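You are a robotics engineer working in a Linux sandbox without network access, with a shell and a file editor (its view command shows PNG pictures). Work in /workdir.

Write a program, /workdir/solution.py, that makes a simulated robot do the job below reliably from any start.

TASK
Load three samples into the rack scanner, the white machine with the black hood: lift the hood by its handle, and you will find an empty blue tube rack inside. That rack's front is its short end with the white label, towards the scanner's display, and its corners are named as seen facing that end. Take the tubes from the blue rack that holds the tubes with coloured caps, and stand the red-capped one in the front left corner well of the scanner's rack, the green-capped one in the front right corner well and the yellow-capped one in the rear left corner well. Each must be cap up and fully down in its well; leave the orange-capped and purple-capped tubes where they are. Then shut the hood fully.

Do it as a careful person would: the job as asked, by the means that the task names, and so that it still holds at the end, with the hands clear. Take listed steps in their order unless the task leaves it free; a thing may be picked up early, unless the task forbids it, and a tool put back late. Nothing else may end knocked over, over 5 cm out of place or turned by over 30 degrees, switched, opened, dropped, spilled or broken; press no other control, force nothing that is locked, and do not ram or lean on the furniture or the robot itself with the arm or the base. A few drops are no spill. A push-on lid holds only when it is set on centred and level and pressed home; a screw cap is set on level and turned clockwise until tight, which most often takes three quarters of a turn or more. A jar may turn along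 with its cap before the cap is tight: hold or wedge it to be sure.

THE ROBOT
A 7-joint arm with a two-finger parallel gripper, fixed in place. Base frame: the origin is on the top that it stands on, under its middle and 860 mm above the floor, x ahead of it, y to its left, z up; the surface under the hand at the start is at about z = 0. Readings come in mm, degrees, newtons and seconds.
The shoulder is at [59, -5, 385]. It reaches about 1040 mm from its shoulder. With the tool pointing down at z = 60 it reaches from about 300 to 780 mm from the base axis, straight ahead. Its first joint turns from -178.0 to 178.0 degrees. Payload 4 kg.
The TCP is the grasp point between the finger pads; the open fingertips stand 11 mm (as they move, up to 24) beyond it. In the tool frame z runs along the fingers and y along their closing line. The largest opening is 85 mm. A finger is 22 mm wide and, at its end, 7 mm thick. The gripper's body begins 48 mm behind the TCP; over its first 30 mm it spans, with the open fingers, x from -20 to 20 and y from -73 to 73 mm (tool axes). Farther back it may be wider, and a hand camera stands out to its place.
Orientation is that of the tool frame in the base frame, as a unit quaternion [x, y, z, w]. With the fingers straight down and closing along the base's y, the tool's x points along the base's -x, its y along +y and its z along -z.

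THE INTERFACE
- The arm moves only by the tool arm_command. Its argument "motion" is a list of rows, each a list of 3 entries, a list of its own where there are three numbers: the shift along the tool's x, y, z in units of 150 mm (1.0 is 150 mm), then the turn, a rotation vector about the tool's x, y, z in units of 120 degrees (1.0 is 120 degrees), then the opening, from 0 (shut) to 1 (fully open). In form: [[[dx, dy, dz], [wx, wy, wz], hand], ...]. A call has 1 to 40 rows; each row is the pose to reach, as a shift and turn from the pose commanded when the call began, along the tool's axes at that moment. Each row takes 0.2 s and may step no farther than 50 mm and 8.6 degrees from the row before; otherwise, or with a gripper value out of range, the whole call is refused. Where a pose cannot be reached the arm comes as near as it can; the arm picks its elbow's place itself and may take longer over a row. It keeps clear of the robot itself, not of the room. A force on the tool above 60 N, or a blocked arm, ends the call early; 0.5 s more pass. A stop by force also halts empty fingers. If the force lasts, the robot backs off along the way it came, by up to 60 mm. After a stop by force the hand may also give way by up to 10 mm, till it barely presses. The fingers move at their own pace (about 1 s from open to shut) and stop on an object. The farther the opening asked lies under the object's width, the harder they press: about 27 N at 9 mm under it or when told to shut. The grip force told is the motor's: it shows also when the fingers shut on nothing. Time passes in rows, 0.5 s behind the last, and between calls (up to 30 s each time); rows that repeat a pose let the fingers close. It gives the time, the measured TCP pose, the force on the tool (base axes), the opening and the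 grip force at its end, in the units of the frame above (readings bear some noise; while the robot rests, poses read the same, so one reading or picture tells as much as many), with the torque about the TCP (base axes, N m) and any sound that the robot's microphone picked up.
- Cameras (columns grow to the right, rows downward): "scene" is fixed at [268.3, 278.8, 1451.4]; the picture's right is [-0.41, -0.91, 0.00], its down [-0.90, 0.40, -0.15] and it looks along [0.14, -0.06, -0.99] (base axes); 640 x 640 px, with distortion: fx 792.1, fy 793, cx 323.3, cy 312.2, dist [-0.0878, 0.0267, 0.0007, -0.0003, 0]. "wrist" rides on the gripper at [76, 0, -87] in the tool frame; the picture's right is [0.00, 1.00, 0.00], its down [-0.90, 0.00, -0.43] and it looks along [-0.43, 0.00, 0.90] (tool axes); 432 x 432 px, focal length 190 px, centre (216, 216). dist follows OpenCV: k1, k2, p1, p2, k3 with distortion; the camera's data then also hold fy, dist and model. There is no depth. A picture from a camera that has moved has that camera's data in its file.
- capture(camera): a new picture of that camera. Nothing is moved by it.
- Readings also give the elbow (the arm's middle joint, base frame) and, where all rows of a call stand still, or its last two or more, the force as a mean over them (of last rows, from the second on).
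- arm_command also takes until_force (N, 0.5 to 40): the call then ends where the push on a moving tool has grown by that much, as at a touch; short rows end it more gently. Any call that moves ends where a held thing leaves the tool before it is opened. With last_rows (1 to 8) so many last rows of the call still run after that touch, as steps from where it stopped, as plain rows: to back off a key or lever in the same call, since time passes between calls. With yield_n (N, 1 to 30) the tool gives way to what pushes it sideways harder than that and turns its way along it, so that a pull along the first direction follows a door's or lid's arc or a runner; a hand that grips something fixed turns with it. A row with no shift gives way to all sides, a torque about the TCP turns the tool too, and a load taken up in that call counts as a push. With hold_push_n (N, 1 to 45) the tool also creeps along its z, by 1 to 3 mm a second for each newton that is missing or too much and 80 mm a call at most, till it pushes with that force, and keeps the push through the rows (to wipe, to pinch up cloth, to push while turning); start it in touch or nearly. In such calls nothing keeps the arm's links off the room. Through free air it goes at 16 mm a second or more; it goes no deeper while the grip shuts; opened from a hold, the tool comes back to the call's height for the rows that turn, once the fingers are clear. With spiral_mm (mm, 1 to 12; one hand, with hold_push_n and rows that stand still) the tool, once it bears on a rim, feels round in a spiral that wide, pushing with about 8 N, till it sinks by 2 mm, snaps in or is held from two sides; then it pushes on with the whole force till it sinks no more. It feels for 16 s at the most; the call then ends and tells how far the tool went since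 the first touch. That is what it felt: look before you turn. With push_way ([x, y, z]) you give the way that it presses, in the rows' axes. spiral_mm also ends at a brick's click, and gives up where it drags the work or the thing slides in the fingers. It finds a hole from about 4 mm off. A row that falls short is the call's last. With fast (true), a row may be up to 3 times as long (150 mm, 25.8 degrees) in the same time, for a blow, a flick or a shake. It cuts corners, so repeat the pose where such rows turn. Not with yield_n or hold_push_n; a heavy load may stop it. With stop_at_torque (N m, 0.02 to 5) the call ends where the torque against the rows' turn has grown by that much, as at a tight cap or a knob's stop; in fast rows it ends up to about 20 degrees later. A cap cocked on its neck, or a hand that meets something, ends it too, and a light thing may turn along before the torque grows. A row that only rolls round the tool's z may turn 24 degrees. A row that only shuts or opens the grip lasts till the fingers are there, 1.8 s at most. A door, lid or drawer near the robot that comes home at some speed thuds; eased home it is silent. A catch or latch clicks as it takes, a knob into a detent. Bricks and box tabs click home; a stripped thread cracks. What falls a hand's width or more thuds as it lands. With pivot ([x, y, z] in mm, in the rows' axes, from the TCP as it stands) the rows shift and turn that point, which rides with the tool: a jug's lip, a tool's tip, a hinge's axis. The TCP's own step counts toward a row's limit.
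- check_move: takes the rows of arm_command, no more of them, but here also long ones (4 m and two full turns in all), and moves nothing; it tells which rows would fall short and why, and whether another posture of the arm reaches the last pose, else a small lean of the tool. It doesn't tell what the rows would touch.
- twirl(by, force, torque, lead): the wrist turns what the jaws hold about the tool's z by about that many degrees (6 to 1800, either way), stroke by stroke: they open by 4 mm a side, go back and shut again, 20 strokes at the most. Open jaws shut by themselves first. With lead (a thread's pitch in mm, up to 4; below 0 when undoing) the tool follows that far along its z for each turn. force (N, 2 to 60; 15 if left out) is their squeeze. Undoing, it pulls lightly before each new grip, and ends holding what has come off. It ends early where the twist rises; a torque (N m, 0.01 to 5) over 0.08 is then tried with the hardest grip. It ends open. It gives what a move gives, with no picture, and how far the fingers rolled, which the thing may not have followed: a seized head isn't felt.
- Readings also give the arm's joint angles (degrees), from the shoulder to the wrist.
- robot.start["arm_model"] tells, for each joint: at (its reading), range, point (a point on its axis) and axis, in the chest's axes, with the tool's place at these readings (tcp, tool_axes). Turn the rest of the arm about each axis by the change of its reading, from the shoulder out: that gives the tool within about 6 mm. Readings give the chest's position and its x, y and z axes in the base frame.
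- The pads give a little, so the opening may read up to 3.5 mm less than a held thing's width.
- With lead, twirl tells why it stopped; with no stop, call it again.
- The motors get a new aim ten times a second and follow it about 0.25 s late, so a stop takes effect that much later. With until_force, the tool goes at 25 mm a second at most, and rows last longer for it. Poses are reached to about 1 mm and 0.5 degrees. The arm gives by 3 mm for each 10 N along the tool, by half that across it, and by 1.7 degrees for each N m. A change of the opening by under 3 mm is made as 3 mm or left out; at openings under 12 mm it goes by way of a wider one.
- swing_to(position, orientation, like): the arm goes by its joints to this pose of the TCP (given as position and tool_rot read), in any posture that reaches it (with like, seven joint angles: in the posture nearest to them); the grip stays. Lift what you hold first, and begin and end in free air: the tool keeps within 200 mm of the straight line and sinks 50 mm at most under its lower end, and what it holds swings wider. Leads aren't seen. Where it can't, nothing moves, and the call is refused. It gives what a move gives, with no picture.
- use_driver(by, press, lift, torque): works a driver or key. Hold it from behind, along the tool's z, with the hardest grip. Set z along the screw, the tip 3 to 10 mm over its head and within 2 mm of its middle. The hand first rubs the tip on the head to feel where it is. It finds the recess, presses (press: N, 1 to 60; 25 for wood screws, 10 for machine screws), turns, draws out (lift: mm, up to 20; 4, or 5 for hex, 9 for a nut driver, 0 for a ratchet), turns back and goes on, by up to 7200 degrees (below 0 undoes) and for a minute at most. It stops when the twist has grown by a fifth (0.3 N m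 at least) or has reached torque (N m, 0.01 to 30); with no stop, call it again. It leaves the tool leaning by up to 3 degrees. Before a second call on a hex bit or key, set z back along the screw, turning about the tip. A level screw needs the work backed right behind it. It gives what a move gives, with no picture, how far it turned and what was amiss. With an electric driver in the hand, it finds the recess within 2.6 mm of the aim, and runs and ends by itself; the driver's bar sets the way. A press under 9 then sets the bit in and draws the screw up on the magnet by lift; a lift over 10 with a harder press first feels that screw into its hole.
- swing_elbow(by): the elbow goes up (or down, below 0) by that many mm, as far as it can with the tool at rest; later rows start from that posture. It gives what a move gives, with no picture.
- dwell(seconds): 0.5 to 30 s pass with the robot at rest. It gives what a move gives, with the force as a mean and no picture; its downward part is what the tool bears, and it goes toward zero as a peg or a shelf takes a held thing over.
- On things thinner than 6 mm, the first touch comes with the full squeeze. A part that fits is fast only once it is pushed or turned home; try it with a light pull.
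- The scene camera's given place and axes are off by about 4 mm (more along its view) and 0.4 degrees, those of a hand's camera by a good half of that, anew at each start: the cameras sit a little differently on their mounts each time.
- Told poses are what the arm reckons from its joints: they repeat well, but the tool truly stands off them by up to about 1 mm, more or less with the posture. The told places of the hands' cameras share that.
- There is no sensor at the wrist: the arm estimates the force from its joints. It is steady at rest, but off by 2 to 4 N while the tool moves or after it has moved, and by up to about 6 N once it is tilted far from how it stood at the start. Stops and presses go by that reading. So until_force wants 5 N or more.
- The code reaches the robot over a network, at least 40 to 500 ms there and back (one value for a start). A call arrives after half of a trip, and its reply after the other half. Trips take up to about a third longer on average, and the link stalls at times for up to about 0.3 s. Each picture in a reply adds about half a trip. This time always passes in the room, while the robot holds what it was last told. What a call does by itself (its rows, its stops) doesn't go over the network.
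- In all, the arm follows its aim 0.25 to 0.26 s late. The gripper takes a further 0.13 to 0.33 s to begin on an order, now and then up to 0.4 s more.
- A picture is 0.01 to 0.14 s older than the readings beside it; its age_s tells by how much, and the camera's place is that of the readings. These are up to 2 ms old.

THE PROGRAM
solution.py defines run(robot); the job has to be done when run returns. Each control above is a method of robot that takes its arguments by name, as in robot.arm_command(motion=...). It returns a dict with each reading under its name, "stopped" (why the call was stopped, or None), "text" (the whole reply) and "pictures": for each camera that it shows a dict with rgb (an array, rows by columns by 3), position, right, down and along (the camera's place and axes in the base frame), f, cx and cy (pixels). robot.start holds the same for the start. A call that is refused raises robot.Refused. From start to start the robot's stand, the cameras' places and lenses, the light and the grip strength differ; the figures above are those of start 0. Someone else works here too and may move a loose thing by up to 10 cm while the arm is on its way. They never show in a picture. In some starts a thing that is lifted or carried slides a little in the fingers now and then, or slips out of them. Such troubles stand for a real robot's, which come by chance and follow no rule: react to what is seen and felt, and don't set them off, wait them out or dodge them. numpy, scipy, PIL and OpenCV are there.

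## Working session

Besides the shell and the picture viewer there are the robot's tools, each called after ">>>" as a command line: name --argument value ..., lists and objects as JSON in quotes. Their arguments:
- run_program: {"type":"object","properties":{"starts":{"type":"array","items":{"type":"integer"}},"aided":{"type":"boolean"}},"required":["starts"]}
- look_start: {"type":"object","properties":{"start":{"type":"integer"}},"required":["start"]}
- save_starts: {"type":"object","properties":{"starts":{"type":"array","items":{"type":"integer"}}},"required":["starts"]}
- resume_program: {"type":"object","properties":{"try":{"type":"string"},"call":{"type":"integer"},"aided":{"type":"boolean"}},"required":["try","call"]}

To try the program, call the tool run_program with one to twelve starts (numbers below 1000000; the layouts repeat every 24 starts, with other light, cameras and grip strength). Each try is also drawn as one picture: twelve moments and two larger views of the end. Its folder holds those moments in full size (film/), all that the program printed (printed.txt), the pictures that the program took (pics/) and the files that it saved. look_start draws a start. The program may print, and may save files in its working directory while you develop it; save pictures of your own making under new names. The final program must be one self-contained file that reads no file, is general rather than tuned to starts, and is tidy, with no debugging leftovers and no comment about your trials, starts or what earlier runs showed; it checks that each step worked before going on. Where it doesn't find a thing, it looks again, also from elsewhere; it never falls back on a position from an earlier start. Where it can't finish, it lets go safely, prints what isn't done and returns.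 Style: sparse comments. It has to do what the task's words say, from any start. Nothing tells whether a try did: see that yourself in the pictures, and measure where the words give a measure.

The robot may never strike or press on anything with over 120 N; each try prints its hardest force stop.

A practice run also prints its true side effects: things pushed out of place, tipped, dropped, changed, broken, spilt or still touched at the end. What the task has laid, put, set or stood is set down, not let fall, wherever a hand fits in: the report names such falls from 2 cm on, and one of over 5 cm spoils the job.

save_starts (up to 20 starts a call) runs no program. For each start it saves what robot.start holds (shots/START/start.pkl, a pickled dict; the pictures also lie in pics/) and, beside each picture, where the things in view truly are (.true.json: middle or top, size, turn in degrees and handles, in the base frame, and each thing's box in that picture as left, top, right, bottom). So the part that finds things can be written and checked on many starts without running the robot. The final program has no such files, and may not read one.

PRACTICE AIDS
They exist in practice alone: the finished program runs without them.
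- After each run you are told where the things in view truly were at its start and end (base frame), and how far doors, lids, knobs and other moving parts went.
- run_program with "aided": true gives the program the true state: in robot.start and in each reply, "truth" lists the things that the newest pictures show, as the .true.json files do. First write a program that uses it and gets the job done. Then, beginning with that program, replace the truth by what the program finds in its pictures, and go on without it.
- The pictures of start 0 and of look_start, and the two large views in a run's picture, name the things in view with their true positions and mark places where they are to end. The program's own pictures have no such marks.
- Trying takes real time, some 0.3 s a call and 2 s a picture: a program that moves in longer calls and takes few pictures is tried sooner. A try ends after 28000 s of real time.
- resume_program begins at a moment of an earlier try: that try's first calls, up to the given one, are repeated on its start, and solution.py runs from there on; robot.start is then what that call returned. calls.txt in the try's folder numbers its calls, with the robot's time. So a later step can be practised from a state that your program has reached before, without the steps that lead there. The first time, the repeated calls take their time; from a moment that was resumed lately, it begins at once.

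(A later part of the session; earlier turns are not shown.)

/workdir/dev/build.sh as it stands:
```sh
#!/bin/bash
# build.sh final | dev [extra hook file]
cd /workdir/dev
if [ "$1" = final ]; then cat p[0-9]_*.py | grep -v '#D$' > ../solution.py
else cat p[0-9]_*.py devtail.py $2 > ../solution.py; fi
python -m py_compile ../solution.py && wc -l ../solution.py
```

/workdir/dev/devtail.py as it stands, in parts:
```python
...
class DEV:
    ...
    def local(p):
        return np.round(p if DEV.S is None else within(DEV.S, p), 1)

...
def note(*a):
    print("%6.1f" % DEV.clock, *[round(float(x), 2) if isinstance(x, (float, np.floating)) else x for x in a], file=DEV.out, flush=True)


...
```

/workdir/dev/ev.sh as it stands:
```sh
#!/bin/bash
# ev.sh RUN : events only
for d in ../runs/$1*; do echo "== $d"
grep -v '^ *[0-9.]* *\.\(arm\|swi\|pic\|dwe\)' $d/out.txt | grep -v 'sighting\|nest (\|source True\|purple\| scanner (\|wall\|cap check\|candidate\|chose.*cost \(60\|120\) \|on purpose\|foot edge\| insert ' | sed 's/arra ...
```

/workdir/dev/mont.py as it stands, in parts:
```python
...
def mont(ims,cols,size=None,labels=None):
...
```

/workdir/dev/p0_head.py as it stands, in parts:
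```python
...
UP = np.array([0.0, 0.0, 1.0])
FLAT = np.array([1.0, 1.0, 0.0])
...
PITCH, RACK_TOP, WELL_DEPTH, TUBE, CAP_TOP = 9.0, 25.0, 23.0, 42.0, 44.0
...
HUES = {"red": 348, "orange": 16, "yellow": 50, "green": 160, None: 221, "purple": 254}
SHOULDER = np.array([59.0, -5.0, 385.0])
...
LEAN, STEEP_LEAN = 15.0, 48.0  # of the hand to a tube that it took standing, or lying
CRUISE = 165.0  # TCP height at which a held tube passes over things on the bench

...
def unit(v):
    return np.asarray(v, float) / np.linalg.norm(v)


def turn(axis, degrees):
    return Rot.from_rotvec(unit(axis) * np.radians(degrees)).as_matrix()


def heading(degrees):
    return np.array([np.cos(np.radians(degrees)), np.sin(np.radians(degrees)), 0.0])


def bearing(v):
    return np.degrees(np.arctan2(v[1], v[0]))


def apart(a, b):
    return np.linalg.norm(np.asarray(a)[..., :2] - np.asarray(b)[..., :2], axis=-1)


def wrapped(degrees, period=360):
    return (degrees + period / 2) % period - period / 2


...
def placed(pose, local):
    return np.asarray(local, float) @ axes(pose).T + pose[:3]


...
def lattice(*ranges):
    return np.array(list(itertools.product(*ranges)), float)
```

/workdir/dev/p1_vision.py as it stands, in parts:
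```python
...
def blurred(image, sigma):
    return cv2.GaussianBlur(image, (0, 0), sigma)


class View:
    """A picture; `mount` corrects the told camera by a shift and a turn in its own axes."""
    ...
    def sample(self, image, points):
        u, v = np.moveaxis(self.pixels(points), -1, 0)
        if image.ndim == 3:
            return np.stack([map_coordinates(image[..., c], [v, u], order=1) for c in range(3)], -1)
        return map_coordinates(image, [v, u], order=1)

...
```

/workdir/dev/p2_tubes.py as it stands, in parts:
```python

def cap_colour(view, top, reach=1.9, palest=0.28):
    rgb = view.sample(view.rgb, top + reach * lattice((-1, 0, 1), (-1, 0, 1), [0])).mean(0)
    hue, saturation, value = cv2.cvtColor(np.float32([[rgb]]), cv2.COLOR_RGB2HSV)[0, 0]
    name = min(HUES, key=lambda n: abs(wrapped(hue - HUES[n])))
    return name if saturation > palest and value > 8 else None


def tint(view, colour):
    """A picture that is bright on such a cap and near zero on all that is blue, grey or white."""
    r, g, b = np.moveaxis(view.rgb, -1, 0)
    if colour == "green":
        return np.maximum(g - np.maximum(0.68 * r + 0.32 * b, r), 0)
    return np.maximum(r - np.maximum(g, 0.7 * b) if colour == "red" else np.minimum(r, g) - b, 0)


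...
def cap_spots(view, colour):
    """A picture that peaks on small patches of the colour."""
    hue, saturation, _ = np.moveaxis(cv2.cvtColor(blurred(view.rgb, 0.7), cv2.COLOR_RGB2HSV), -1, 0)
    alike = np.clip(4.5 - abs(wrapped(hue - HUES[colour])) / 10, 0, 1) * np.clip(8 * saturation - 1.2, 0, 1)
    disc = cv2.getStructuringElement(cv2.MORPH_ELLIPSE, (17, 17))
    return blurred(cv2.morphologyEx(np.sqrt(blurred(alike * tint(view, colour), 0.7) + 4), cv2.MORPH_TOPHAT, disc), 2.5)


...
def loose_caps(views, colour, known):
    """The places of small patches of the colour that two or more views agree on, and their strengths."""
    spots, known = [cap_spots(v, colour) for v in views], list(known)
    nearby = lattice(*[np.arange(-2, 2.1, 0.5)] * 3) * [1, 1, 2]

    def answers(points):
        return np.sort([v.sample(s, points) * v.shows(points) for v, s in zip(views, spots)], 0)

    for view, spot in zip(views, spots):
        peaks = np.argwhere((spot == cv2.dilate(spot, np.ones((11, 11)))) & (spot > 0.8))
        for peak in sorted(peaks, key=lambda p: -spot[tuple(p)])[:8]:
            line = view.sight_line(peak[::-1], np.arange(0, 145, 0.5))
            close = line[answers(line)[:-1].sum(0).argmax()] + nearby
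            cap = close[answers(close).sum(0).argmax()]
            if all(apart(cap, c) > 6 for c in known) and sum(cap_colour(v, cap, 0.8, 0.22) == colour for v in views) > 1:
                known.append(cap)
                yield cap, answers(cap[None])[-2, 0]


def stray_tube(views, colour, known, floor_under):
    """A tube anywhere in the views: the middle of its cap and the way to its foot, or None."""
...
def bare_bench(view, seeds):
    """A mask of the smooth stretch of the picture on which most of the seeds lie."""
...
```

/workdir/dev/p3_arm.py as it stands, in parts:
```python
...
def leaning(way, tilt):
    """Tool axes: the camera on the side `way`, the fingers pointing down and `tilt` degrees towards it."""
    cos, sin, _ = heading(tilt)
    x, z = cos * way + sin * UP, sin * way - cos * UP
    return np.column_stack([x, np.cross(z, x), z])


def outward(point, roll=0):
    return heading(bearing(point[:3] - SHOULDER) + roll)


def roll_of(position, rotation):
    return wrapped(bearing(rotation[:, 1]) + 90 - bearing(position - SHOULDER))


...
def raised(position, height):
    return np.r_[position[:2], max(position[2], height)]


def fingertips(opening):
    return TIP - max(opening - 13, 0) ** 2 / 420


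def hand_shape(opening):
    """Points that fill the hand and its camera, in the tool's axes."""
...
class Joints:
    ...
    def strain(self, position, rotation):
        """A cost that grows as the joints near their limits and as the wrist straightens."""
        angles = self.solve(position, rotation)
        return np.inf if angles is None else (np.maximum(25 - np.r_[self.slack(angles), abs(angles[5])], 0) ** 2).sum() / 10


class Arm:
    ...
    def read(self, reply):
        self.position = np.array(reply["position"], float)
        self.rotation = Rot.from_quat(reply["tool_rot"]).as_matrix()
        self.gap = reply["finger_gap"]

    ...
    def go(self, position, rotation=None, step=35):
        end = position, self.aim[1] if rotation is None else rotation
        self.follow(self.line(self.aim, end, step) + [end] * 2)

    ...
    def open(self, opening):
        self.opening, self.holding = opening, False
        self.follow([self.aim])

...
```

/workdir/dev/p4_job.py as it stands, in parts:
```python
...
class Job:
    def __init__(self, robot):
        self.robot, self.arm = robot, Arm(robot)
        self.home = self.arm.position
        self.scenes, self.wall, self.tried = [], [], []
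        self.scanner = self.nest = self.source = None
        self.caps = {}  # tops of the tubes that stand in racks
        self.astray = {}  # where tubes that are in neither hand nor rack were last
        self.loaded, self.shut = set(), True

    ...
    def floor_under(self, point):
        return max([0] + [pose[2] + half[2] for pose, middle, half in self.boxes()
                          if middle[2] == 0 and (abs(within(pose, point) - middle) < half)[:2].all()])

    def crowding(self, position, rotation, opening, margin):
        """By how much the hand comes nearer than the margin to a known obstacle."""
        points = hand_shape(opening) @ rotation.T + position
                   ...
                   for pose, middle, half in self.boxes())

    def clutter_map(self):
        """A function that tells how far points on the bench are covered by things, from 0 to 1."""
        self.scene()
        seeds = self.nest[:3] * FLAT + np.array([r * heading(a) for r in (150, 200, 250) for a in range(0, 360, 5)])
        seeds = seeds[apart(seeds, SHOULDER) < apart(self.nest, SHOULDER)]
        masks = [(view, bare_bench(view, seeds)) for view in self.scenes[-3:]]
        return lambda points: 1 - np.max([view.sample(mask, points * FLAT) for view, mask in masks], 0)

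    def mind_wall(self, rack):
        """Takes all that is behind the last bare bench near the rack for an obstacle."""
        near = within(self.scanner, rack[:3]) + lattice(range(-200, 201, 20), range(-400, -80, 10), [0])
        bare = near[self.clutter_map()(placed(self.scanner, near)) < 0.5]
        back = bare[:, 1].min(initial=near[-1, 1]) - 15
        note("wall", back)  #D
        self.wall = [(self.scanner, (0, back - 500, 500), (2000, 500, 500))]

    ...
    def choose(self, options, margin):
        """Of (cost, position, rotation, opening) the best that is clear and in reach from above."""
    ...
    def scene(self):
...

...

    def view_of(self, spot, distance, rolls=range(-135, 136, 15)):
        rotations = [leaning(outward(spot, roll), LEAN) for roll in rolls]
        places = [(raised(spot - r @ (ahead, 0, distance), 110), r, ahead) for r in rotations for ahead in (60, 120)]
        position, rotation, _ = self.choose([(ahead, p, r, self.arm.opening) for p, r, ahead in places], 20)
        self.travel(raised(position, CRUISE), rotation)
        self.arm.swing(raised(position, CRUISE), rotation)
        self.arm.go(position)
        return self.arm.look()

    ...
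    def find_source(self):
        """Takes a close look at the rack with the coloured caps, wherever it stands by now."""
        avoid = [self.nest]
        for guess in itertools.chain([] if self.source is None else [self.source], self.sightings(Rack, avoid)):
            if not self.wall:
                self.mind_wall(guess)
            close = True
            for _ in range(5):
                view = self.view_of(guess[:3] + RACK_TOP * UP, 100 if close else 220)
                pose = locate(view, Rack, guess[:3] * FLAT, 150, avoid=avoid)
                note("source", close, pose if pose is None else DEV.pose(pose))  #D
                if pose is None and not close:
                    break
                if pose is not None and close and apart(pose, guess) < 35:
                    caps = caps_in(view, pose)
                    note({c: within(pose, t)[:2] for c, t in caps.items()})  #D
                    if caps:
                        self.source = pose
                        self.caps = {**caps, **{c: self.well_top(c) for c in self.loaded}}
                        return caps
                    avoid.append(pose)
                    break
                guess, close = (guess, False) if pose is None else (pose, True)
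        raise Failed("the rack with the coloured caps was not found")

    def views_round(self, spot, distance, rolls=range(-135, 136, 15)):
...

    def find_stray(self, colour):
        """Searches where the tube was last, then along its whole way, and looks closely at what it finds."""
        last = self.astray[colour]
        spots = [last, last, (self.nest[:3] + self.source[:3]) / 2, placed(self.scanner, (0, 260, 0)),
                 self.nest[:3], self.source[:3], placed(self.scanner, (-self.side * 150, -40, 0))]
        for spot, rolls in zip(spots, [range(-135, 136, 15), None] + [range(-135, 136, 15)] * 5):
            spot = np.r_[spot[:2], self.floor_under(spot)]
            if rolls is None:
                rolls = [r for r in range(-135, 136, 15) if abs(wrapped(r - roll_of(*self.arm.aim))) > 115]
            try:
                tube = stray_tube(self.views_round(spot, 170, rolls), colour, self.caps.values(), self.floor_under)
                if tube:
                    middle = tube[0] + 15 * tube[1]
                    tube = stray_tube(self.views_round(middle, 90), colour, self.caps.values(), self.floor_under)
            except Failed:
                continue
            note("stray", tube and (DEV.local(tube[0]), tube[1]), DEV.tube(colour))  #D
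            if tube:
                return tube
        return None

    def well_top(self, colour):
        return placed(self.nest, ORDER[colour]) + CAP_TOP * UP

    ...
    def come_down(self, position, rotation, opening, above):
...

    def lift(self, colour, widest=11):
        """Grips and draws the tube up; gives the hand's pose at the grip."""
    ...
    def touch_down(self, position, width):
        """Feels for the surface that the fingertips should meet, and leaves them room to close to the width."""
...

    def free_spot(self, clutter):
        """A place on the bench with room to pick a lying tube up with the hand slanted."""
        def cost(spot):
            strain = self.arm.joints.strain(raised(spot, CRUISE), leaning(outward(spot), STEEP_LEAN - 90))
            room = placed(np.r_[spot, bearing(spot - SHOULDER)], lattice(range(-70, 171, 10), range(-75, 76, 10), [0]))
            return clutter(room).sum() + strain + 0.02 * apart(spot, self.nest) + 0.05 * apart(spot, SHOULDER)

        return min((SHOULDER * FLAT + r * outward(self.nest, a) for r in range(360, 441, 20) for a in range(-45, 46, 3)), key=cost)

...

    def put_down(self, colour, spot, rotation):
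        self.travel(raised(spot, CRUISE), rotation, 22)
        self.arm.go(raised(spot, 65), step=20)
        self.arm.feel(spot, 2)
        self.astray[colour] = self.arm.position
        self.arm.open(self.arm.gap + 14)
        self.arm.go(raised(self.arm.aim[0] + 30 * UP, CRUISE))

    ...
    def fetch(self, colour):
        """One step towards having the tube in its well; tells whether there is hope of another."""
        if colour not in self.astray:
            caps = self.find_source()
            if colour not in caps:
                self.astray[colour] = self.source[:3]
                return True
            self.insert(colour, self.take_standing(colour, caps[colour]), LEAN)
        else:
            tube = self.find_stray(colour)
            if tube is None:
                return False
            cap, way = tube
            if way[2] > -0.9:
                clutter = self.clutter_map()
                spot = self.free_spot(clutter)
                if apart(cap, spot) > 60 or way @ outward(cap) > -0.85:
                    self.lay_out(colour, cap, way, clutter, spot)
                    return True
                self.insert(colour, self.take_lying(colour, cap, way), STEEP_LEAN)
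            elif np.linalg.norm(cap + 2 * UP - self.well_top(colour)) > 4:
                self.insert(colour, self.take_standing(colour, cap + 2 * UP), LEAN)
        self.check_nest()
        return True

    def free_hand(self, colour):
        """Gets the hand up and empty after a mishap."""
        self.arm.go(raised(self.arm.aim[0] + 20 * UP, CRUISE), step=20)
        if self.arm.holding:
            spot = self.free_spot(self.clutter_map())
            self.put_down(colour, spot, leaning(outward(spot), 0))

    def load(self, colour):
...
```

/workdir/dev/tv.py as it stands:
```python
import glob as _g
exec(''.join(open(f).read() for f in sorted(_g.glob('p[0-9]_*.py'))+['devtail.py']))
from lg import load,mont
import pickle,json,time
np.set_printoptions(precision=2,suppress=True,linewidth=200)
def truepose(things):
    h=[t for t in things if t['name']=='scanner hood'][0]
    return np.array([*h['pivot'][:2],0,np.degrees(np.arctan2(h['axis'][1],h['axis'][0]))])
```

```bash
cd /workdir/dev; python - <<'E'
s=open('p2_tubes.py').read()
a=s.index("def cap_colour"); b=s.index("def tint")
s=s[:a]+'''def hue_and_depth(rgb):
    hue, saturation, value = np.moveaxis(cv2.cvtColor(np.float32(rgb), cv2.COLOR_RGB2HSV), -1, 0)
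    return hue, saturation * np.maximum(value / 110, value > 8)


def cap_colour(view, top, reach=1.9):
    hue, depth = hue_and_depth([[view.sample(view.rgb, top + reach * lattice((-1, 0, 1), (-1, 0, 1), [0])).mean(0)]])
    return min(HUES, key=lambda name: abs(wrapped(hue - HUES[name]))) if depth > 0.28 else None


'''+s[b:]
s=s.replace("cap_colour(v, cap, 0.8, 0.22)","cap_colour(v, cap, 0.8)")
s=s.replace('''    hue, saturation, _ = np.moveaxis(cv2.cvtColor(blurred(view.rgb, 0.7), cv2.COLOR_RGB2HSV), -1, 0)
    alike = np.clip(4.5 - abs(wrapped(hue - HUES[colour])) / 10, 0, 1) * np.clip(8 * saturation - 1.2, 0, 1)
''','''    hue, depth = hue_and_depth(blurred(view.rgb, 0.7))
    alike = np.clip(4.5 - abs(wrapped(hue - HUES[colour])) / 9, 0, 1) * np.clip(10 * depth - 2, 0, 1)
''')
open('p2_tubes.py','w').write(s)
E
python groups.py MISS,BAD,FALSE 014 015
```

```text
014_start0 76x4 green FALSE d0 [134.6 492.5   4. ] [-0.84 -0.54  0.  ]
014_start0 80x4 red MISS d347 [-79.9 105.4   4. ] tilt 89
014_start0 80x4 green FALSE d0 [106.5  96.  138.5] [0.91 0.41 0.  ]
014_start0 102x4 red BAD d278 [-79.9 105.4   4. ] tilt 89 err [-2.9  0.4  6. ] da -9
014_start1 12x4 green FALSE d0 [156.   86.9   4. ] [-0.31  0.95  0.  ]
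014_start1 16x4 green FALSE d0 [139.9 351.    4. ] [-0.05  0.96  0.29]
014_start1 22x4 red MISS d318 [-147.  158.    4.] tilt 89
014_start1 22x4 green FALSE d0 [-186.9   73.4   50.5] [-0. -0. -1.]
014_start1 26x4 green FALSE d0 [-180.8  100.3   40. ] [-0. -0. -1.]
014_start1 34x4 green FALSE d0 [134.2 395.8   4. ] [ 0.36 -0.93  0.  ]
014_start1 61x3 red MISS d251 [-147.  158.    4.] tilt 89
014_start1 82x4 green BAD d359 [-110.   74.    4.] tilt 89 err [-295.1 -129.4  106. ] da -39
014_start1 86x4 green BAD d345 [-110.   74.    4.] tilt 89 err [-303.8 -129.7   93. ] da -12
014_start1 95x4 green BAD d345 [-110.   74.    4.] tilt 89 err [-330.1 -101.    -9. ] da 84
014_start1 100x4 green BAD d359 [-110.   74.    4.] tilt 89 err [-295.2 -127.9  104.5] da -42
014_start1 104x4 green BAD d345 [-110.   74.    4.] tilt 89 err [-306.  -128.2  105.5] da -6
014_start1 109x4 green BAD d359 [-110.   74.    4.] tilt 89 err [-424.7   86.1   -8. ] da 9
014_start1 113x4 green BAD d345 [-110.   74.    4.] tilt 89 err [-304.6 -126.1   91.5] da -21
014_start1 118x4 green BAD d359 [-110.   74.    4.] tilt 89 err [-296.  -128.9  108.5] da -42
014_start1 127x4 green BAD d359 [-110.   74.    4.] tilt 89 err [-294.8 -128.8  115.5] da -36
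014_start1 136x4 green BAD d360 [-110.   74.    4.] tilt 89 err [-295.7 -133.   123.5] da -36
014_start1 140x4 green BAD d345 [-110.   74.    4.] tilt 89 err [-305.5 -128.3  105.5] da -6
014_start1 145x4 green BAD d347 [-110.   74.    4.] tilt 89 err [-285.5 -124.8  125. ] da -51
014_start1 149x4 green BAD d346 [-110.   74.    4.] tilt 89 err [-304.  -130.3   91. ] da -15
014_start1 156x4 green BAD d347 [-110.   74.    4.] tilt 89 err [256.1 -72.6  15. ] da 36
014_start1 164x4 green BAD d304 [-110.   74.    4.] tilt 89 err [-2.3 -4.5  0. ] da -90
014_start1 168x4 green BAD d346 [-110.   74.    4.] tilt 89 err [39.1 54.5 61.5] da -63
015_start0 35x3 green MISS d328 [  40.3 -139.3    4. ] tilt 89
015_start0 38x4 green MISS d309 [  40.3 -139.3    4. ] tilt 89
015_start0 49x4 green MISS d395 [  40.3 -139.3    4. ] tilt 89
015_start0 57x3 green MISS d340 [  40.3 -139.3    4. ] tilt 89
015_start0 94x4 green FALSE d0 [ 83.2 460.6  23.5] [-0. -0. -1.]
015_start0 106x3 green MISS d340 [  40.3 -139.3    4. ] tilt 89
015_start1 12x4 green FALSE d0 [156.4  92.6   4. ] [-0.36  0.93  0.  ]
015_start1 21x4 green FALSE d0 [-214.4  148.4   40. ] [-0. -0. -1.]
015_start1 56x4 green FALSE d0 [-19.6 142.5 103. ] [ 0.96 -0.05  0.29]
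015_start1 61x4 green FALSE d0 [-370.7  320.1   -4. ] [0. 1. 0.]
015_start1 70x4 green FALSE d0 [-477.5   36.5    4. ] [0.25 0.78 0.57]
015_start1 74x4 green FALSE d0 [-478.7   40.9    4. ] [-0.13  0.81  0.57]
015_start1 83x4 green FALSE d0 [-325.1  240.     4. ] [-0.82  0.04  0.57]
015_start4 58x4 green FALSE d0 [151.6  -3.3  14. ] [-0.91 -0.41  0.  ]
015_start4 70x4 green FALSE d0 [165.4  24.3  -5. ] [-0.87 -0.5   0.  ]
015_start4 82x4 green FALSE d0 [131.4  83.8 107.5] [-0.15 -0.95  0.29]
015_start4 94x4 green FALSE d0 [147.5  58.3  20. ] [ 0.05  0.96 -0.29]
Counter({'ok0': 288, 'ok': 114, 'FALSE': 19, 'BAD': 17, 'MISS': 8})
```

```bash
cd /workdir/dev; python - <<'E'
s=open('p2_tubes.py').read()
a=s.index("def hue_and_depth"); b=s.index("def tint")
s=s[:a]+'''def cap_colour(view, top, reach=1.9):
    rgb = view.sample(view.rgb, top + reach * lattice((-1, 0, 1), (-1, 0, 1), [0])).mean(0)
    hue, saturation, value = cv2.cvtColor(np.float32([[rgb]]), cv2.COLOR_RGB2HSV)[0, 0]
    name = min(HUES, key=lambda n: abs(wrapped(hue - HUES[n])))
    return name if saturation > palest(name) and value > 8 else None


def palest(colour):
    return 0.18 if colour == "yellow" else 0.28


'''+s[b:]
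s=s.replace('''    hue, depth = hue_and_depth(blurred(view.rgb, 0.7))
    alike = np.clip(4.5 - abs(wrapped(hue - HUES[colour])) / 9, 0, 1) * np.clip(10 * depth - 2, 0, 1)
''','''    hue, saturation, _ = np.moveaxis(cv2.cvtColor(blurred(view.rgb, 0.7), cv2.COLOR_RGB2HSV), -1, 0)
    alike = np.clip(4.5 - abs(wrapped(hue - HUES[colour])) / 10, 0, 1) * np.clip(3 * saturation / palest(colour) - 2, 0, 1)
''')
open('p2_tubes.py','w').write(s)
E
python groups.py MISS,BAD,FALSE 014 015
```

```text
014_start0 80x4 red MISS d347 [-79.9 105.4   4. ] tilt 89
014_start0 102x4 red BAD d278 [-79.9 105.4   4. ] tilt 89 err [-3.   0.5  6. ] da -9
014_start1 22x4 red MISS d318 [-147.  158.    4.] tilt 89
014_start1 61x3 red MISS d251 [-147.  158.    4.] tilt 89
014_start1 164x4 green BAD d304 [-110.   74.    4.] tilt 89 err [-2.  -4.6  0. ] da -90
014_start8 36x3 red BAD d264 [-157.7   55.9    4. ] tilt 89 err [ 0.8 -0.5  5. ] da 1
015_start0 35x3 green MISS d328 [  40.3 -139.3    4. ] tilt 89
015_start0 38x4 green MISS d309 [  40.3 -139.3    4. ] tilt 89
015_start0 49x4 green MISS d395 [  40.3 -139.3    4. ] tilt 89
015_start0 57x3 green MISS d340 [  40.3 -139.3    4. ] tilt 89
015_start0 106x3 green MISS d340 [  40.3 -139.3    4. ] tilt 89
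015_start1 56x4 green FALSE d0 [-19.6 142.5 103. ] [ 0.96 -0.05  0.29]
Counter({'ok0': 306, 'ok': 115, 'MISS': 8, 'BAD': 3, 'FALSE': 1})
```

```bash
cd /workdir/dev; cat > t21.py <<'E'
from groups import *
import glob
ims=[];labs=[]
for d in sorted(glob.glob('../runs/01[45]*')):
    L=pickle.load(open(d+'/log.pkl','rb')); st=pickle.load(open(d+'/state.pkl','rb')); nest=st['nest']
    seeds = nest[:3] * FLAT + np.array([r * heading(a) for r in (150, 200, 250) for a in range(0, 360, 5)])
    seeds = seeds[apart(seeds, SHOULDER) < apart(nest, SHOULDER)]
    V=[View(r['pictures']['scene']) for t,r in L if 'scene' in r['pictures']]
    m=np.max([bare_bench(v,seeds) for v in V],0)
    im=V[-1].rgb[...,::-1].copy(); im=255*(im/255)**0.6; im[...,2]=np.where(m>0,im[...,2],np.minimum(im[...,2]+110,255))
    ims.append(np.uint8(im));labs.append(d[-10:]+' %d'%len(V))
cv2.imwrite('z.png',mont(ims,4,(420,420),labs))
E
python t21.py
```

```text
(no output)
```

View /workdir/dev/z.png

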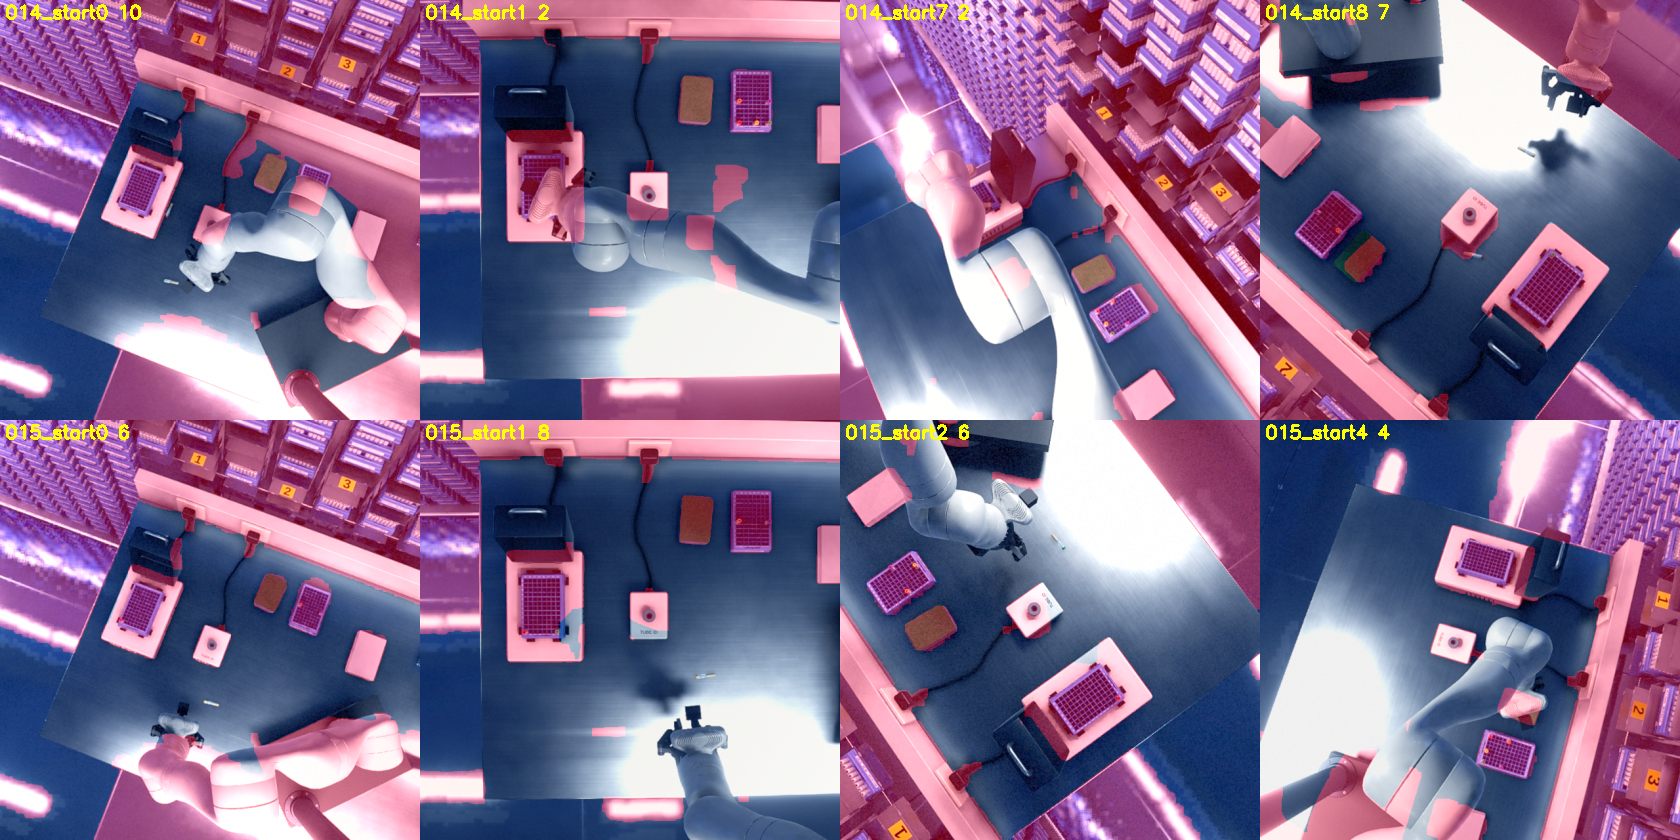

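```bash
cd /workdir/dev; python - <<'E'
s=open('p4_job.py').read()
s=s.replace("self.scenes, self.wall, self.tried = [], [], []","self.scenes, self.bare, self.wall, self.tried = [], [], [], []")
a=s.index("    def clutter_map"); b=s.index("    def mind_wall")
s=s[:a]+'''    def scan_bench(self):
        self.scene()
        seeds = self.nest[:3] * FLAT + np.array([r * heading(a) for r in (150, 200, 250) for a in range(0, 360, 5)])
        seeds = seeds[apart(seeds, SHOULDER) < apart(self.nest, SHOULDER)]
        self.bare = np.max([bare_bench(view, seeds) for view in self.scenes[:3] + self.scenes[3:][-3:]], 0)

    def clutter(self, points):
        """How far the bench under the points is covered by things, from 0 to 1."""
        return 1 - self.scenes[0].sample(self.bare, points * FLAT)

'''+s[b:]
s=s.replace("self.scenes, self.bare, self.wall, self.tried = [], [], [], []","self.scenes, self.wall, self.tried = [], [], []").replace("self.scanner = self.nest = self.source = None","self.scanner = self.nest = self.source = self.bare = None")
s=s.replace('''        bare = near[self.clutter_map()(placed(self.scanner, near)) < 0.5]
''','''        self.scan_bench()
        bare = near[self.clutter(placed(self.scanner, near)) < 0.5]
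''')
a=s.index("    def free_spot"); b=s.index("    def put_down")
s=s[:a]+'''    def awkwardness(self, spot):
        """How little room the slanted hand has to take a tube that lies on the spot."""
        rotation = leaning(outward(spot), STEEP_LEAN - 90)
        room = placed(np.r_[spot, bearing(spot - SHOULDER)], lattice(range(-70, 171, 10), range(-75, 76, 10), [0]))
        return (self.clutter(room).sum() + self.crowding(raised(spot, 20), rotation, 24, 30)
                + self.arm.joints.strain(raised(spot, CRUISE), rotation))

    def free_spot(self):
        spots = [SHOULDER * FLAT + r * outward(self.nest, a) for r in range(360, 441, 20) for a in range(-45, 46, 3)]
        return min(spots, key=lambda s: self.awkwardness(s) + 0.02 * apart(s, self.nest) + 0.05 * apart(s, SHOULDER))

    def grasps_from_above(self, middle, way):
        """Options for a lying tube: across it where there is room, else askew or by its ends."""
        tried = [(p, r) for p, r in self.tried if apart(p, middle) < 25]
        square = wrapped(self.scanner[3] - bearing(way), 90)
        skews = 0, 20, -20, 90, square, square - np.copysign(90, square)
        for skew, flip, tilt, shift in itertools.product(skews, (0, 180), (0, 8, -8, 20, -20), (0, 5, -5, 10, -10)):
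            rotation = leaning(heading(bearing(way) + skew + flip), tilt)
            opening = np.interp(abs(skew), (0, 45, 90), (18, 46, 54))
            position = middle - rotation @ (shift, 0, fingertips(opening))
            points = hand_shape(opening) @ rotation.T + position
            heights = points[:, 2] - points[:, 2].min()
            position[2] += middle[2] - points[:, 2].min()
            overlap = self.clutter(points) @ np.interp(heights, (20, 40, 70), (1, 0.2, 0)) * (middle[2] < 15)
            repeats = sum(apart(p, position) < 4 and abs(r[:, 1] @ rotation[:, 1]) > 0.98 for p, r in tried)
            cost = min(2 * abs(skew), 80) + 3 * abs(tilt) + 3 * abs(shift) + (0.5 + len(tried)) * overlap + 200 * repeats
            yield cost, position, rotation, opening

    def lay_out(self, colour, cap, way):
        """Takes a lying tube from above and lays it on a free spot, cap outward. A grip askew only turns it."""
        position, rotation, opening = self.choose(self.grasps_from_above(cap + 19 * way, way), 3)
        way = unit(way * FLAT)
        skew = np.degrees(np.arcsin(min(abs(way @ rotation[:, 1]), 1)))
        self.tried.append((position, rotation))
        self.come_down(position, rotation, opening, max(25, 105 - position[2]))
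        self.touch_down(position - 4 * UP, TUBE if skew > 75 else 0)
        if 35 < skew < 75:
            self.arm.open(10)
            if self.arm.gap < 14:
                self.tried.pop()
            self.arm.open(opening)
            self.arm.go(raised(self.arm.aim[0], CRUISE))
            return
        self.lift(colour, TUBE + 4)
        lies = way if self.arm.gap > 15 else rotation[:, 0] * np.sign(rotation[:, 0] @ way)
        spot = self.free_spot()
        rotation = turn(UP, bearing(-outward(spot)) - bearing(lies)) @ rotation
        roll = roll_of(spot, rotation)
        self.put_down(colour, spot, turn(UP, np.clip(roll, -140, 140) - roll) @ rotation)
        self.tried = []

'''+s[b:]
s=s.replace('''                clutter = self.clutter_map()
                spot = self.free_spot(clutter)
                if apart(cap, spot) > 60 or way @ outward(cap) > -0.85:
                    self.lay_out(colour, cap, way, clutter, spot)
''','''                self.scan_bench()
                if cap[2] > 9 or way @ outward(cap) > -0.85 or self.awkwardness(cap + 19 * way) > self.awkwardness(self.free_spot()) + 12:
                    self.lay_out(colour, cap, way)
''')
s=s.replace("spot = self.free_spot(self.clutter_map())","self.scan_bench()\n            spot = self.free_spot()")
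a=s.index("    def find_stray"); b=s.index("    def well_top")
s=s[:a]+'''    def find_stray(self, colour):
        """Searches where the tube was last, then along its whole way and round the scanner."""
        last, near = self.astray[colour], -self.side
        spots = [last, last, (self.nest[:3] + self.source[:3]) / 2, self.nest[:3], self.source[:3], self.free_spot(),
                 *placed(self.scanner, [(near * 110, 100, 0), (0, 260, 0), (near * 60, -110, 0), (-near * 120, 100, 0)])]
        for count, spot in enumerate(spots):
            rolls = [r for r in ROLLS if count != 1 or abs(wrapped(r - roll_of(*self.arm.aim))) > 75]
            tube = np.r_[spot[:2], self.floor_under(spot)], 0 * UP
            with contextlib.suppress(Failed):
                for distance in (150, 90):
                    views = tube and self.views_round(tube[0] + 15 * tube[1], distance, rolls)
                    tube, rolls = views and stray_tube(views, colour, self.caps.values(), self.floor_under), ROLLS
                note("stray", tube and (DEV.local(tube[0]), tube[1]), DEV.tube(colour))  #D
                if tube:
                    return tube
        return None

'''+s[b:]
s=s.replace("rolls=range(-135, 136, 15)):\n        rotations","rolls=ROLLS):\n        rotations").replace("distance, rolls=range(-135, 136, 15)):","distance, rolls):")
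s=s.replace('''                        self.source = pose
''','''                        if self.source is None:
                            self.scan_bench()
                        self.source = pose
''')
open('p4_job.py','w').write(s)
s=open('p0_head.py').read()
s=s.replace("CRUISE = 165.0","ROLLS = range(-135, 136, 15)\nCRUISE = 165.0")
open('p0_head.py','w').write(s)
E
grep -n "clutter_map\|range(-135" p*.py
(cat drops.py; echo 'SEED, DROP, KINDS = 2, list(ORDER), ["source","carry","carry","edge","edge","nest","sponge","reader"]') > h.py; ./build.sh dev h.py
```

```text
p0_head.py:29:ROLLS = range(-135, 136, 15)
1278 ../solution.py
```

>>> run_program --starts '[3,5,6,8]' --aided true

```text
start 3: the program ran to its end; ended at 923 s after 485 calls; force stops 0; side effects: none; picture: runs/016_start3/film.png
truly, at the start (base frame, mm): scanner hood middle [581.0, 338.0, 113.0], turned to -0.0 degrees (shut 0.0, open 100.0); red capped tube middle [390.0, -35.0, 21.0], turned -135.0 degrees; yellow capped tube middle [365.0, -60.0, 21.0], turned -135.0 degrees; green capped tube middle [346.0, -79.0, 21.0], turned -135.0 degrees; tube reader middle [417.0, 205.0, 31.0], turned -135.0 degrees
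truly, at the end (base frame, mm): scanner hood middle [581.0, 338.0, 113.0], turned to -0.0 degrees (shut 0.0, open 100.0); rack scanner middle [580.0, 340.0, 43.0], turned -135.0 degrees; tube reader middle [417.0, 205.0, 31.0], turned -135.0 degrees; rack scanner cord middle [717.0, 174.0, 9.0]; tube reader cord middle [562.0, 73.0, 7.0]; rack scanner plug middle [784.0, 108.0, 72.0], turned -135.0 degrees; window sponge middle [488.0, -7.0, 16.0]
truly, parts that move: scanner hood turns from 0 (shut) to 100 (open) degrees: -0 at the start, -0 to 100 on the way, -0 at the end; scan key slides from 0 (shut) to 2 (open) mm: -0 at the start, -0 to -0 on the way, -0 at the end; clear key slides from 0 (shut) to 2 (open) mm: -0 at the start, -0 to -0 on the way, -0 at the end

start 5: the program ran to its end; ended at 1429 s after 834 calls; force stops 0; side effects: none; picture: runs/016_start5/film.png
truly, at the start (base frame, mm): scanner hood middle [616.0, 374.0, 113.0], turned to -0.0 degrees (shut 0.0, open 100.0); empty rack well h1 top [558.0, 388.0, 76.0], turned -135.0 degrees; stored tube middle [553.0, -247.0, 376.0], turned 135.0 degrees; stored tube middle [559.0, -241.0, 376.0], turned 0.0 degrees; stored tube middle [566.0, -235.0, 376.0], turned -135.0 degrees; stock rack middle [578.0, -293.0, 494.0], turned -135.0 degrees; stock rack middle [492.0, -378.0, 494.0], turned -135.0 degrees; sample rack middle [578.0, -292.0, 366.0], turned -135.0 degrees; stock rack middle [664.0, -206.0, 494.0], turned -135.0 degrees; stored tube middle [480.0, -320.0, 233.0], turned -135.0 degrees; stored tube middle [473.0, -326.0, 233.0], turned 0.0 degrees; stored tube middle [467.0, -332.0, 233.0], turned 135.0 degrees; sample tube middle [566.0, -234.0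, 233.0], turned -135.0 degrees; stored tube middle [460.0, -339.0, 233.0], turned -90.0 degrees; stored tube middle [486.0, -326.0, 233.0], turned -90.0 degrees; stored tube middle [454.0, -345.0, 233.0], turned 45.0 degrees
truly, at the end (base frame, mm): scanner hood middle [711.0, 279.0, 162.0], turned to 98.9 degrees (shut 0.0, open 100.0); red capped tube middle [523.0, 229.0, 4.0], turned 45.0 degrees; empty rack well a1 top [603.0, 432.0, 76.0], turned -135.0 degrees; yellow capped tube middle [674.0, 362.0, 95.0], turned 4.0 degrees; empty rack well a12 top [673.0, 362.0, 76.0], turned -135.0 degrees; green capped tube middle [559.0, 387.0, 95.0], turned 61.0 degrees; empty rack well h1 top [559.0, 387.0, 76.0], turned -135.0 degrees; empty tube rack middle [616.0, 375.0, 87.0], turned -135.0 degrees; tube cap middle [674.0, 362.0, 116.0], turned 4.0 degrees; tube cap middle [559.0, 387.0, 116.0], turned 61.0 degrees; rack scanner middle [615.0, 375.0, 43.0], turned -135.0 degrees; rack scanner cord middle [752.0, 210.0, 9.0]; tube reader middle [452.0, 240.0, 31.0], turned -135.0 degrees; rack scanner plug middle [819.0, 143.0, 72.0], turned -135.0 degrees; tube reader cord middle [598.0, 108.0, 7.0]
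truly, parts that move: scanner hood turns from 0 (shut) to 100 (open) degrees: -0 at the start, -0 to 98.9 on the way, 98.9 at the end; scan key slides from 0 (shut) to 2 (open) mm: -0 at the start, -0 to -0 on the way, -0 at the end; clear key slides from 0 (shut) to 2 (open) mm: -0 at the start, -0 to -0 on the way, -0 at the end
Not done: the red-capped tube is not in its well.
Not done: the hood is not shut.

start 6: the program ran to its end; ended at 550 s after 272 calls; force stops 0; side effects: none; picture: runs/016_start6/film.png
truly, at the start (base frame, mm): scanner hood middle [581.0, 338.0, 113.0], turned to -0.0 degrees (shut 0.0, open 100.0); yellow capped tube middle [365.0, -60.0, 21.0], turned -135.0 degrees; green capped tube middle [346.0, -79.0, 21.0], turned -135.0 degrees; tube reader middle [417.0, 205.0, 31.0], turned -135.0 degrees
truly, at the end (base frame, mm): scanner hood middle [581.0, 338.0, 113.0], turned to -0.0 degrees (shut 0.0, open 100.0); rack scanner middle [580.0, 339.0, 43.0], turned -135.0 degrees; tube reader middle [417.0, 205.0, 31.0], turned -135.0 degrees; rack scanner cord middle [717.0, 174.0, 9.0]; tube reader cord middle [562.0, 73.0, 7.0]; rack scanner plug middle [784.0, 107.0, 72.0], turned -135.0 degrees; window sponge middle [486.0, -9.0, 16.0]
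truly, parts that move: scanner hood turns from 0 (shut) to 100 (open) degrees: -0 at the start, -0 to 99.3 on the way, -0 at the end; scan key slides from 0 (shut) to 2 (open) mm: -0 at the start, -0 to -0 on the way, -0 at the end; clear key slides from 0 (shut) to 2 (open) mm: -0 at the start, -0 to -0 on the way, -0 at the end

start 8: the program ran to its end; ended at 678 s after 363 calls; force stops 0; side effects: none; picture: runs/016_start8/film.png
truly, at the start (base frame, mm): scanner hood middle [616.0, 374.0, 113.0], turned to -0.0 degrees (shut 0.0, open 100.0); red capped tube middle [426.0, 1.0, 21.0], turned -135.0 degrees; yellow capped tube middle [400.0, -25.0, 21.0], turned -135.0 degrees; green capped tube middle [381.0, -44.0, 21.0], turned -135.0 degrees; sample rack middle [748.0, -121.0, 366.0], turned -135.0 degrees; stored tube middle [778.0, -22.0, 233.0], turned 90.0 degrees; stored tube middle [784.0, -16.0, 233.0], turned -45.0 degrees; stored tube middle [790.0, -9.0, 233.0], turned -180.0 degrees; stored tube middle [797.0, -3.0, 233.0], turned 45.0 degrees; stored tube middle [803.0, 4.0, 233.0], turned -90.0 degrees; stored tube middle [816.0, 16.0, 233.0], turned 0.0 degrees; stored tube middle [822.0, 23.0, 233.0], turned -135.0 degrees; stored tube middle [650.0, -150.0, 233.0], turned -135.0 degrees; stored tube middle [644.0, -156.0, 233.0], turned 0.0 degrees; stored tube middle [637.0, -162.0, 233.0], turned 135.0 degrees; stored tube middle [631.0, -169.0, 233.0], turned -90.0 degrees
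truly, at the end (base frame, mm): scanner hood middle [711.0, 279.0, 163.0], turned to 98.5 degrees (shut 0.0, open 100.0); red capped tube middle [439.0, -14.0, 35.0], turned -169.0 degrees; empty rack well a1 top [602.0, 431.0, 76.0], turned -135.0 degrees; yellow capped tube middle [673.0, 362.0, 95.0], turned 57.0 degrees; empty rack well a12 top [673.0, 362.0, 76.0], turned -135.0 degrees; green capped tube middle [558.0, 386.0, 95.0], turned 56.0 degrees; empty rack well h1 top [558.0, 387.0, 76.0], turned -135.0 degrees; empty tube rack middle [615.0, 374.0, 87.0], turned -135.0 degrees; tube cap middle [673.0, 362.0, 116.0], turned 57.0 degrees; tube cap middle [558.0, 386.0, 116.0], turned 56.0 degrees; rack scanner middle [615.0, 375.0, 43.0], turned -135.0 degrees; rack scanner cord middle [752.0, 210.0, 9.0]; tube reader middle [453.0, 241.0, 31.0], turned -135.0 degrees; rack scanner plug middle [819.0, 143.0, 72.0], turned -135.0 degrees; tube reader cord middle [598.0, 108.0, 7.0]
truly, parts that move: scanner hood turns from 0 (shut) to 100 (open) degrees: -0 at the start, -0 to 98.5 on the way, 98.5 at the end; scan key slides from 0 (shut) to 2 (open) mm: -0 at the start, -0 to -0 on the way, -0 at the end; clear key slides from 0 (shut) to 2 (open) mm: -0 at the start, -0 to -0 on the way, -0 at the end
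Not done: the red-capped tube is not in its well.
Not done: the hood is not shut.
```

```bash
cd /workdir/dev; ./ev.sh 016_start5 | cut -c1-105 | head -36; ./ev.sh 016_start8 | cut -c1-105 | head -14;  ./ev.sh 016_start3 | cut -c1-105 | grep -v poke
```

```text
== ../runs/016_start5
 115.1 chose -394.3 -37.1 52.9 roll -100.72 cost 0 46.03 crowd 1.43 16
 136.2 DROP red carry -147.6 67.7 161.9
 164.1 stray -163.3 96.9 4.   0.6 -0.8 0.  'true' -166.2 75.7 4.  42.0 89
 164.1 chose -165.2 78. 27.7 roll -80.58 cost 93.66 95.65 crowd 0 18.0
 173.8 touch down 46.56
 173.8 TROUBLE the hand met something on its way down -165.1 78.3 70.3
 201.5 stray -163.8 97.3 4.   0.7 -0.7 0.  'true' -166.2 75.7 4.  42.0 89
 201.5 chose -164.5 83.3 27.7 roll -78.17 cost 289.61 290.91 crowd 0 18.0
 210.9 touch down 46.56
 210.9 TROUBLE the hand met something on its way down -164.5 84.1 70.3
 238.4 stray -163.1 97.1 4.   0.6 -0.8 0.  'true' -166.2 75.7 4.  42.0 89
 238.4 chose -165.1 78.2 27.1 roll -60.61 cost 453.03 457.84 crowd 0 30.44
 248.2 touch down 46.42
 248.2 TROUBLE the hand met something on its way down -164.4 78.7 69.5
 276.0 stray -163.3 97.4 4.   0.6 -0.8 0.  'true' -166.2 75.7 4.  42.0 89
 276.0 chose -159.5 90.3 28.4 roll -102.07 cost 605.15 611.44 crowd 0 30.44
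 285.4 touch down 46.52
 285.4 TROUBLE the hand met something on its way down -159.4 90.5 70.9
 312.6 stray None 'true' -166.2 75.7 4.  42.0 89
 334.8 stray None 'true' -166.2 75.7 4.  42.0 89
 347.8 stray None 'true' -166.2 75.7 4.  42.0 89
 359.8 stray None 'true' -166.2 75.7 4.  42.0 89
 377.0 stray None 'true' -166.2 75.7 4.  42.0 89
 391.4 stray None 'true' -166.2 75.7 4.  42.0 89
 415.6 stray None 'true' -166.2 75.7 4.  42.0 89
 430.6 stray None 'true' -166.2 75.7 4.  42.0 89
 446.3 stray None 'true' -166.2 75.7 4.  42.0 89
 468.5 stray None 'true' -166.2 75.7 4.  42.0 89
 481.8 chose -456. -39. 53. roll -120.71 cost 0 59.41 crowd 1.43 16
 500.5 DROP green carry -311.6 -18.9 157.2
 527.5 stray -353.7 -64.1 4.  -0.4 0.9 0.  'true' -345.8 -44.5 4.  23.0 89
 527.5 chose -346.9 -46.4 27.7 roll -71.32 cost 6.4 21.98 crowd 0 18.0
 538.4 touch down 12.86
 538.4 TROUBLE the hand met something on its way down -348.6 -46.7 36.6
 566.6 stray -353.9 -64.2 4.  -0.4 0.9 0.  'true' -345.8 -44.5 4.  23.0 89
== ../runs/016_start8
 111.2 chose -394.9 -36.6 53.1 roll -100.72 cost 0 45.98 crowd 1.43 16
 127.6 DROP red source -396.9 -51.8 129.7
 140.5 stray None 'true' -399.5 -61.5 35.  -175.0 56
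 161.7 stray None 'true' -399.5 -61.5 35.  -175.0 56
 171.7 stray None 
 184.2 stray None 'true' -399.5 -61.5 35.  -175.0 56
 197.9 stray None 'true' -399.5 -61.5 35.  -175.0 56
 211.3 stray None 
 222.0 stray None 'true' -399.5 -61.5 35.  -175.0 56
 235.8 stray None 
 248.1 stray None 
 269.1 stray None 
 281.5 chose -457.3 -38.5 53.  roll -120.71 cost 0 60.03 crowd 1.43 16
== ../runs/016_start3
 108.0 chose -393.9 -39. 53.8 roll -110.75 cost 0 53.94 crowd 1.43 16
 130.4 DROP red nest  12.1 116.9 161.8
 152.5 stray  21.4 125.4 103.1  0.2 -1.  0.  'true'  7.8 108.2 103.  -47.0 89
 152.5 chose  10.3 110. 126.8 roll 63.52 cost 0.0 17.19 crowd 0 18.0
 167.4 touch down 0.19
 218.9 stray -234.8 258.1 4.  -0.6 -0.8 0.  'true' -256.  254.6 4.  -128.0 89
 238.7 touch down 0.25
 281.5 chose -456.4 -41.2 53.5 roll -130.68 cost 0 78.44 crowd 1.43 16
 299.5 DROP green carry -243.5 -1.8 156.1
 322.7 stray -240.3 -57.5 4.  -1.  0.3 0.  'true' -250.3 -38.2 4.  -107.0 89
 322.7 chose -249.8 -41.1 27.7 roll -24.79 cost 10.78 23.87 crowd 0 18.0
 340.1 touch down 0.46
 347.9 TROUBLE it slipped out of the fingers -251.9 79. 165.1
 364.3 stray None 'true' -332.3 209.3 4.  -29.0 89
 398.6 stray -353.1 204.2 4.  0.5 0.8 0.  'true' -332.3 209.3 4.  -29.0 89
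 398.6 chose -334.5 208.2 27.7 roll 13.25 cost 0.0 79.31 crowd 0 18.0
 418.6 touch down 0.46
 465.7 stray -241.3 268.8 4.   0.1 -1.  0.  'true' -254.6 253.1 4.  -177.0 89
 465.7 chose -251.8 257.1 29.  roll -138.79 cost 24.0 37.9 crowd 0 18.0
 478.7 touch down 0.56
 517.2 stray -242.9 266.1 4.   0.1 -1.  0.  'true' -257.4 250.3 4.  -177.0 89
 517.2 chose -253.4 254.4 29.  roll -138.4 cost 24.0 38.48 crowd 0 18.0
 531.0 touch down 0.36
 569.6 stray -243.7 266.2 4.   0.1 -1.  0.  'true' -258.1 251.  4.  -177.0 89
 569.6 chose -254.2 254.5 29.  roll -138.43 cost 24.0 38.84 crowd 0 18.0
 582.4 touch down 0.46
 591.0 TROUBLE it slipped out of the fingers -253.9 254.4 77.8
 614.3 stray -289.6 239.3 4.  -0.6 0.8 0.  'true' -287.8 262.3 4.  132.0 89
 614.3 chose -287.6 258.2 27.7 roll -103.72 cost 0.0 73.98 crowd 0 18.0
 627.7 touch down 0.76
 677.9 stray -236.3 257.9 4.  -0.5 -0.8 0.  'true' -257.4 254.6 4.  -129.0 89
 697.2 touch down 0.15
 740.0 chose -429.9 -39.9 53.5 roll -120.74 cost 0 65.66 crowd 1.43 16
 759.9 DROP yellow carry -160.7 49.4 159.6
 783.2 stray -148.8 10.4 4.  -1.  0.2 0.  'true' -161.2 28.3 4.  79.0 89
 783.2 chose -160. 25.8 27.7 roll -31.35 cost 0.0 7.94 crowd 0 18.0
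 798.8 touch down 0.56
 846.3 stray -235.4 257.3 4.  -0.6 -0.8 0.  'true' -256.7 253.9 4.  140.0 89
 865.3 touch down 0.25
 922.5 hood -0.4 -0.2 1.3 -0.1
```

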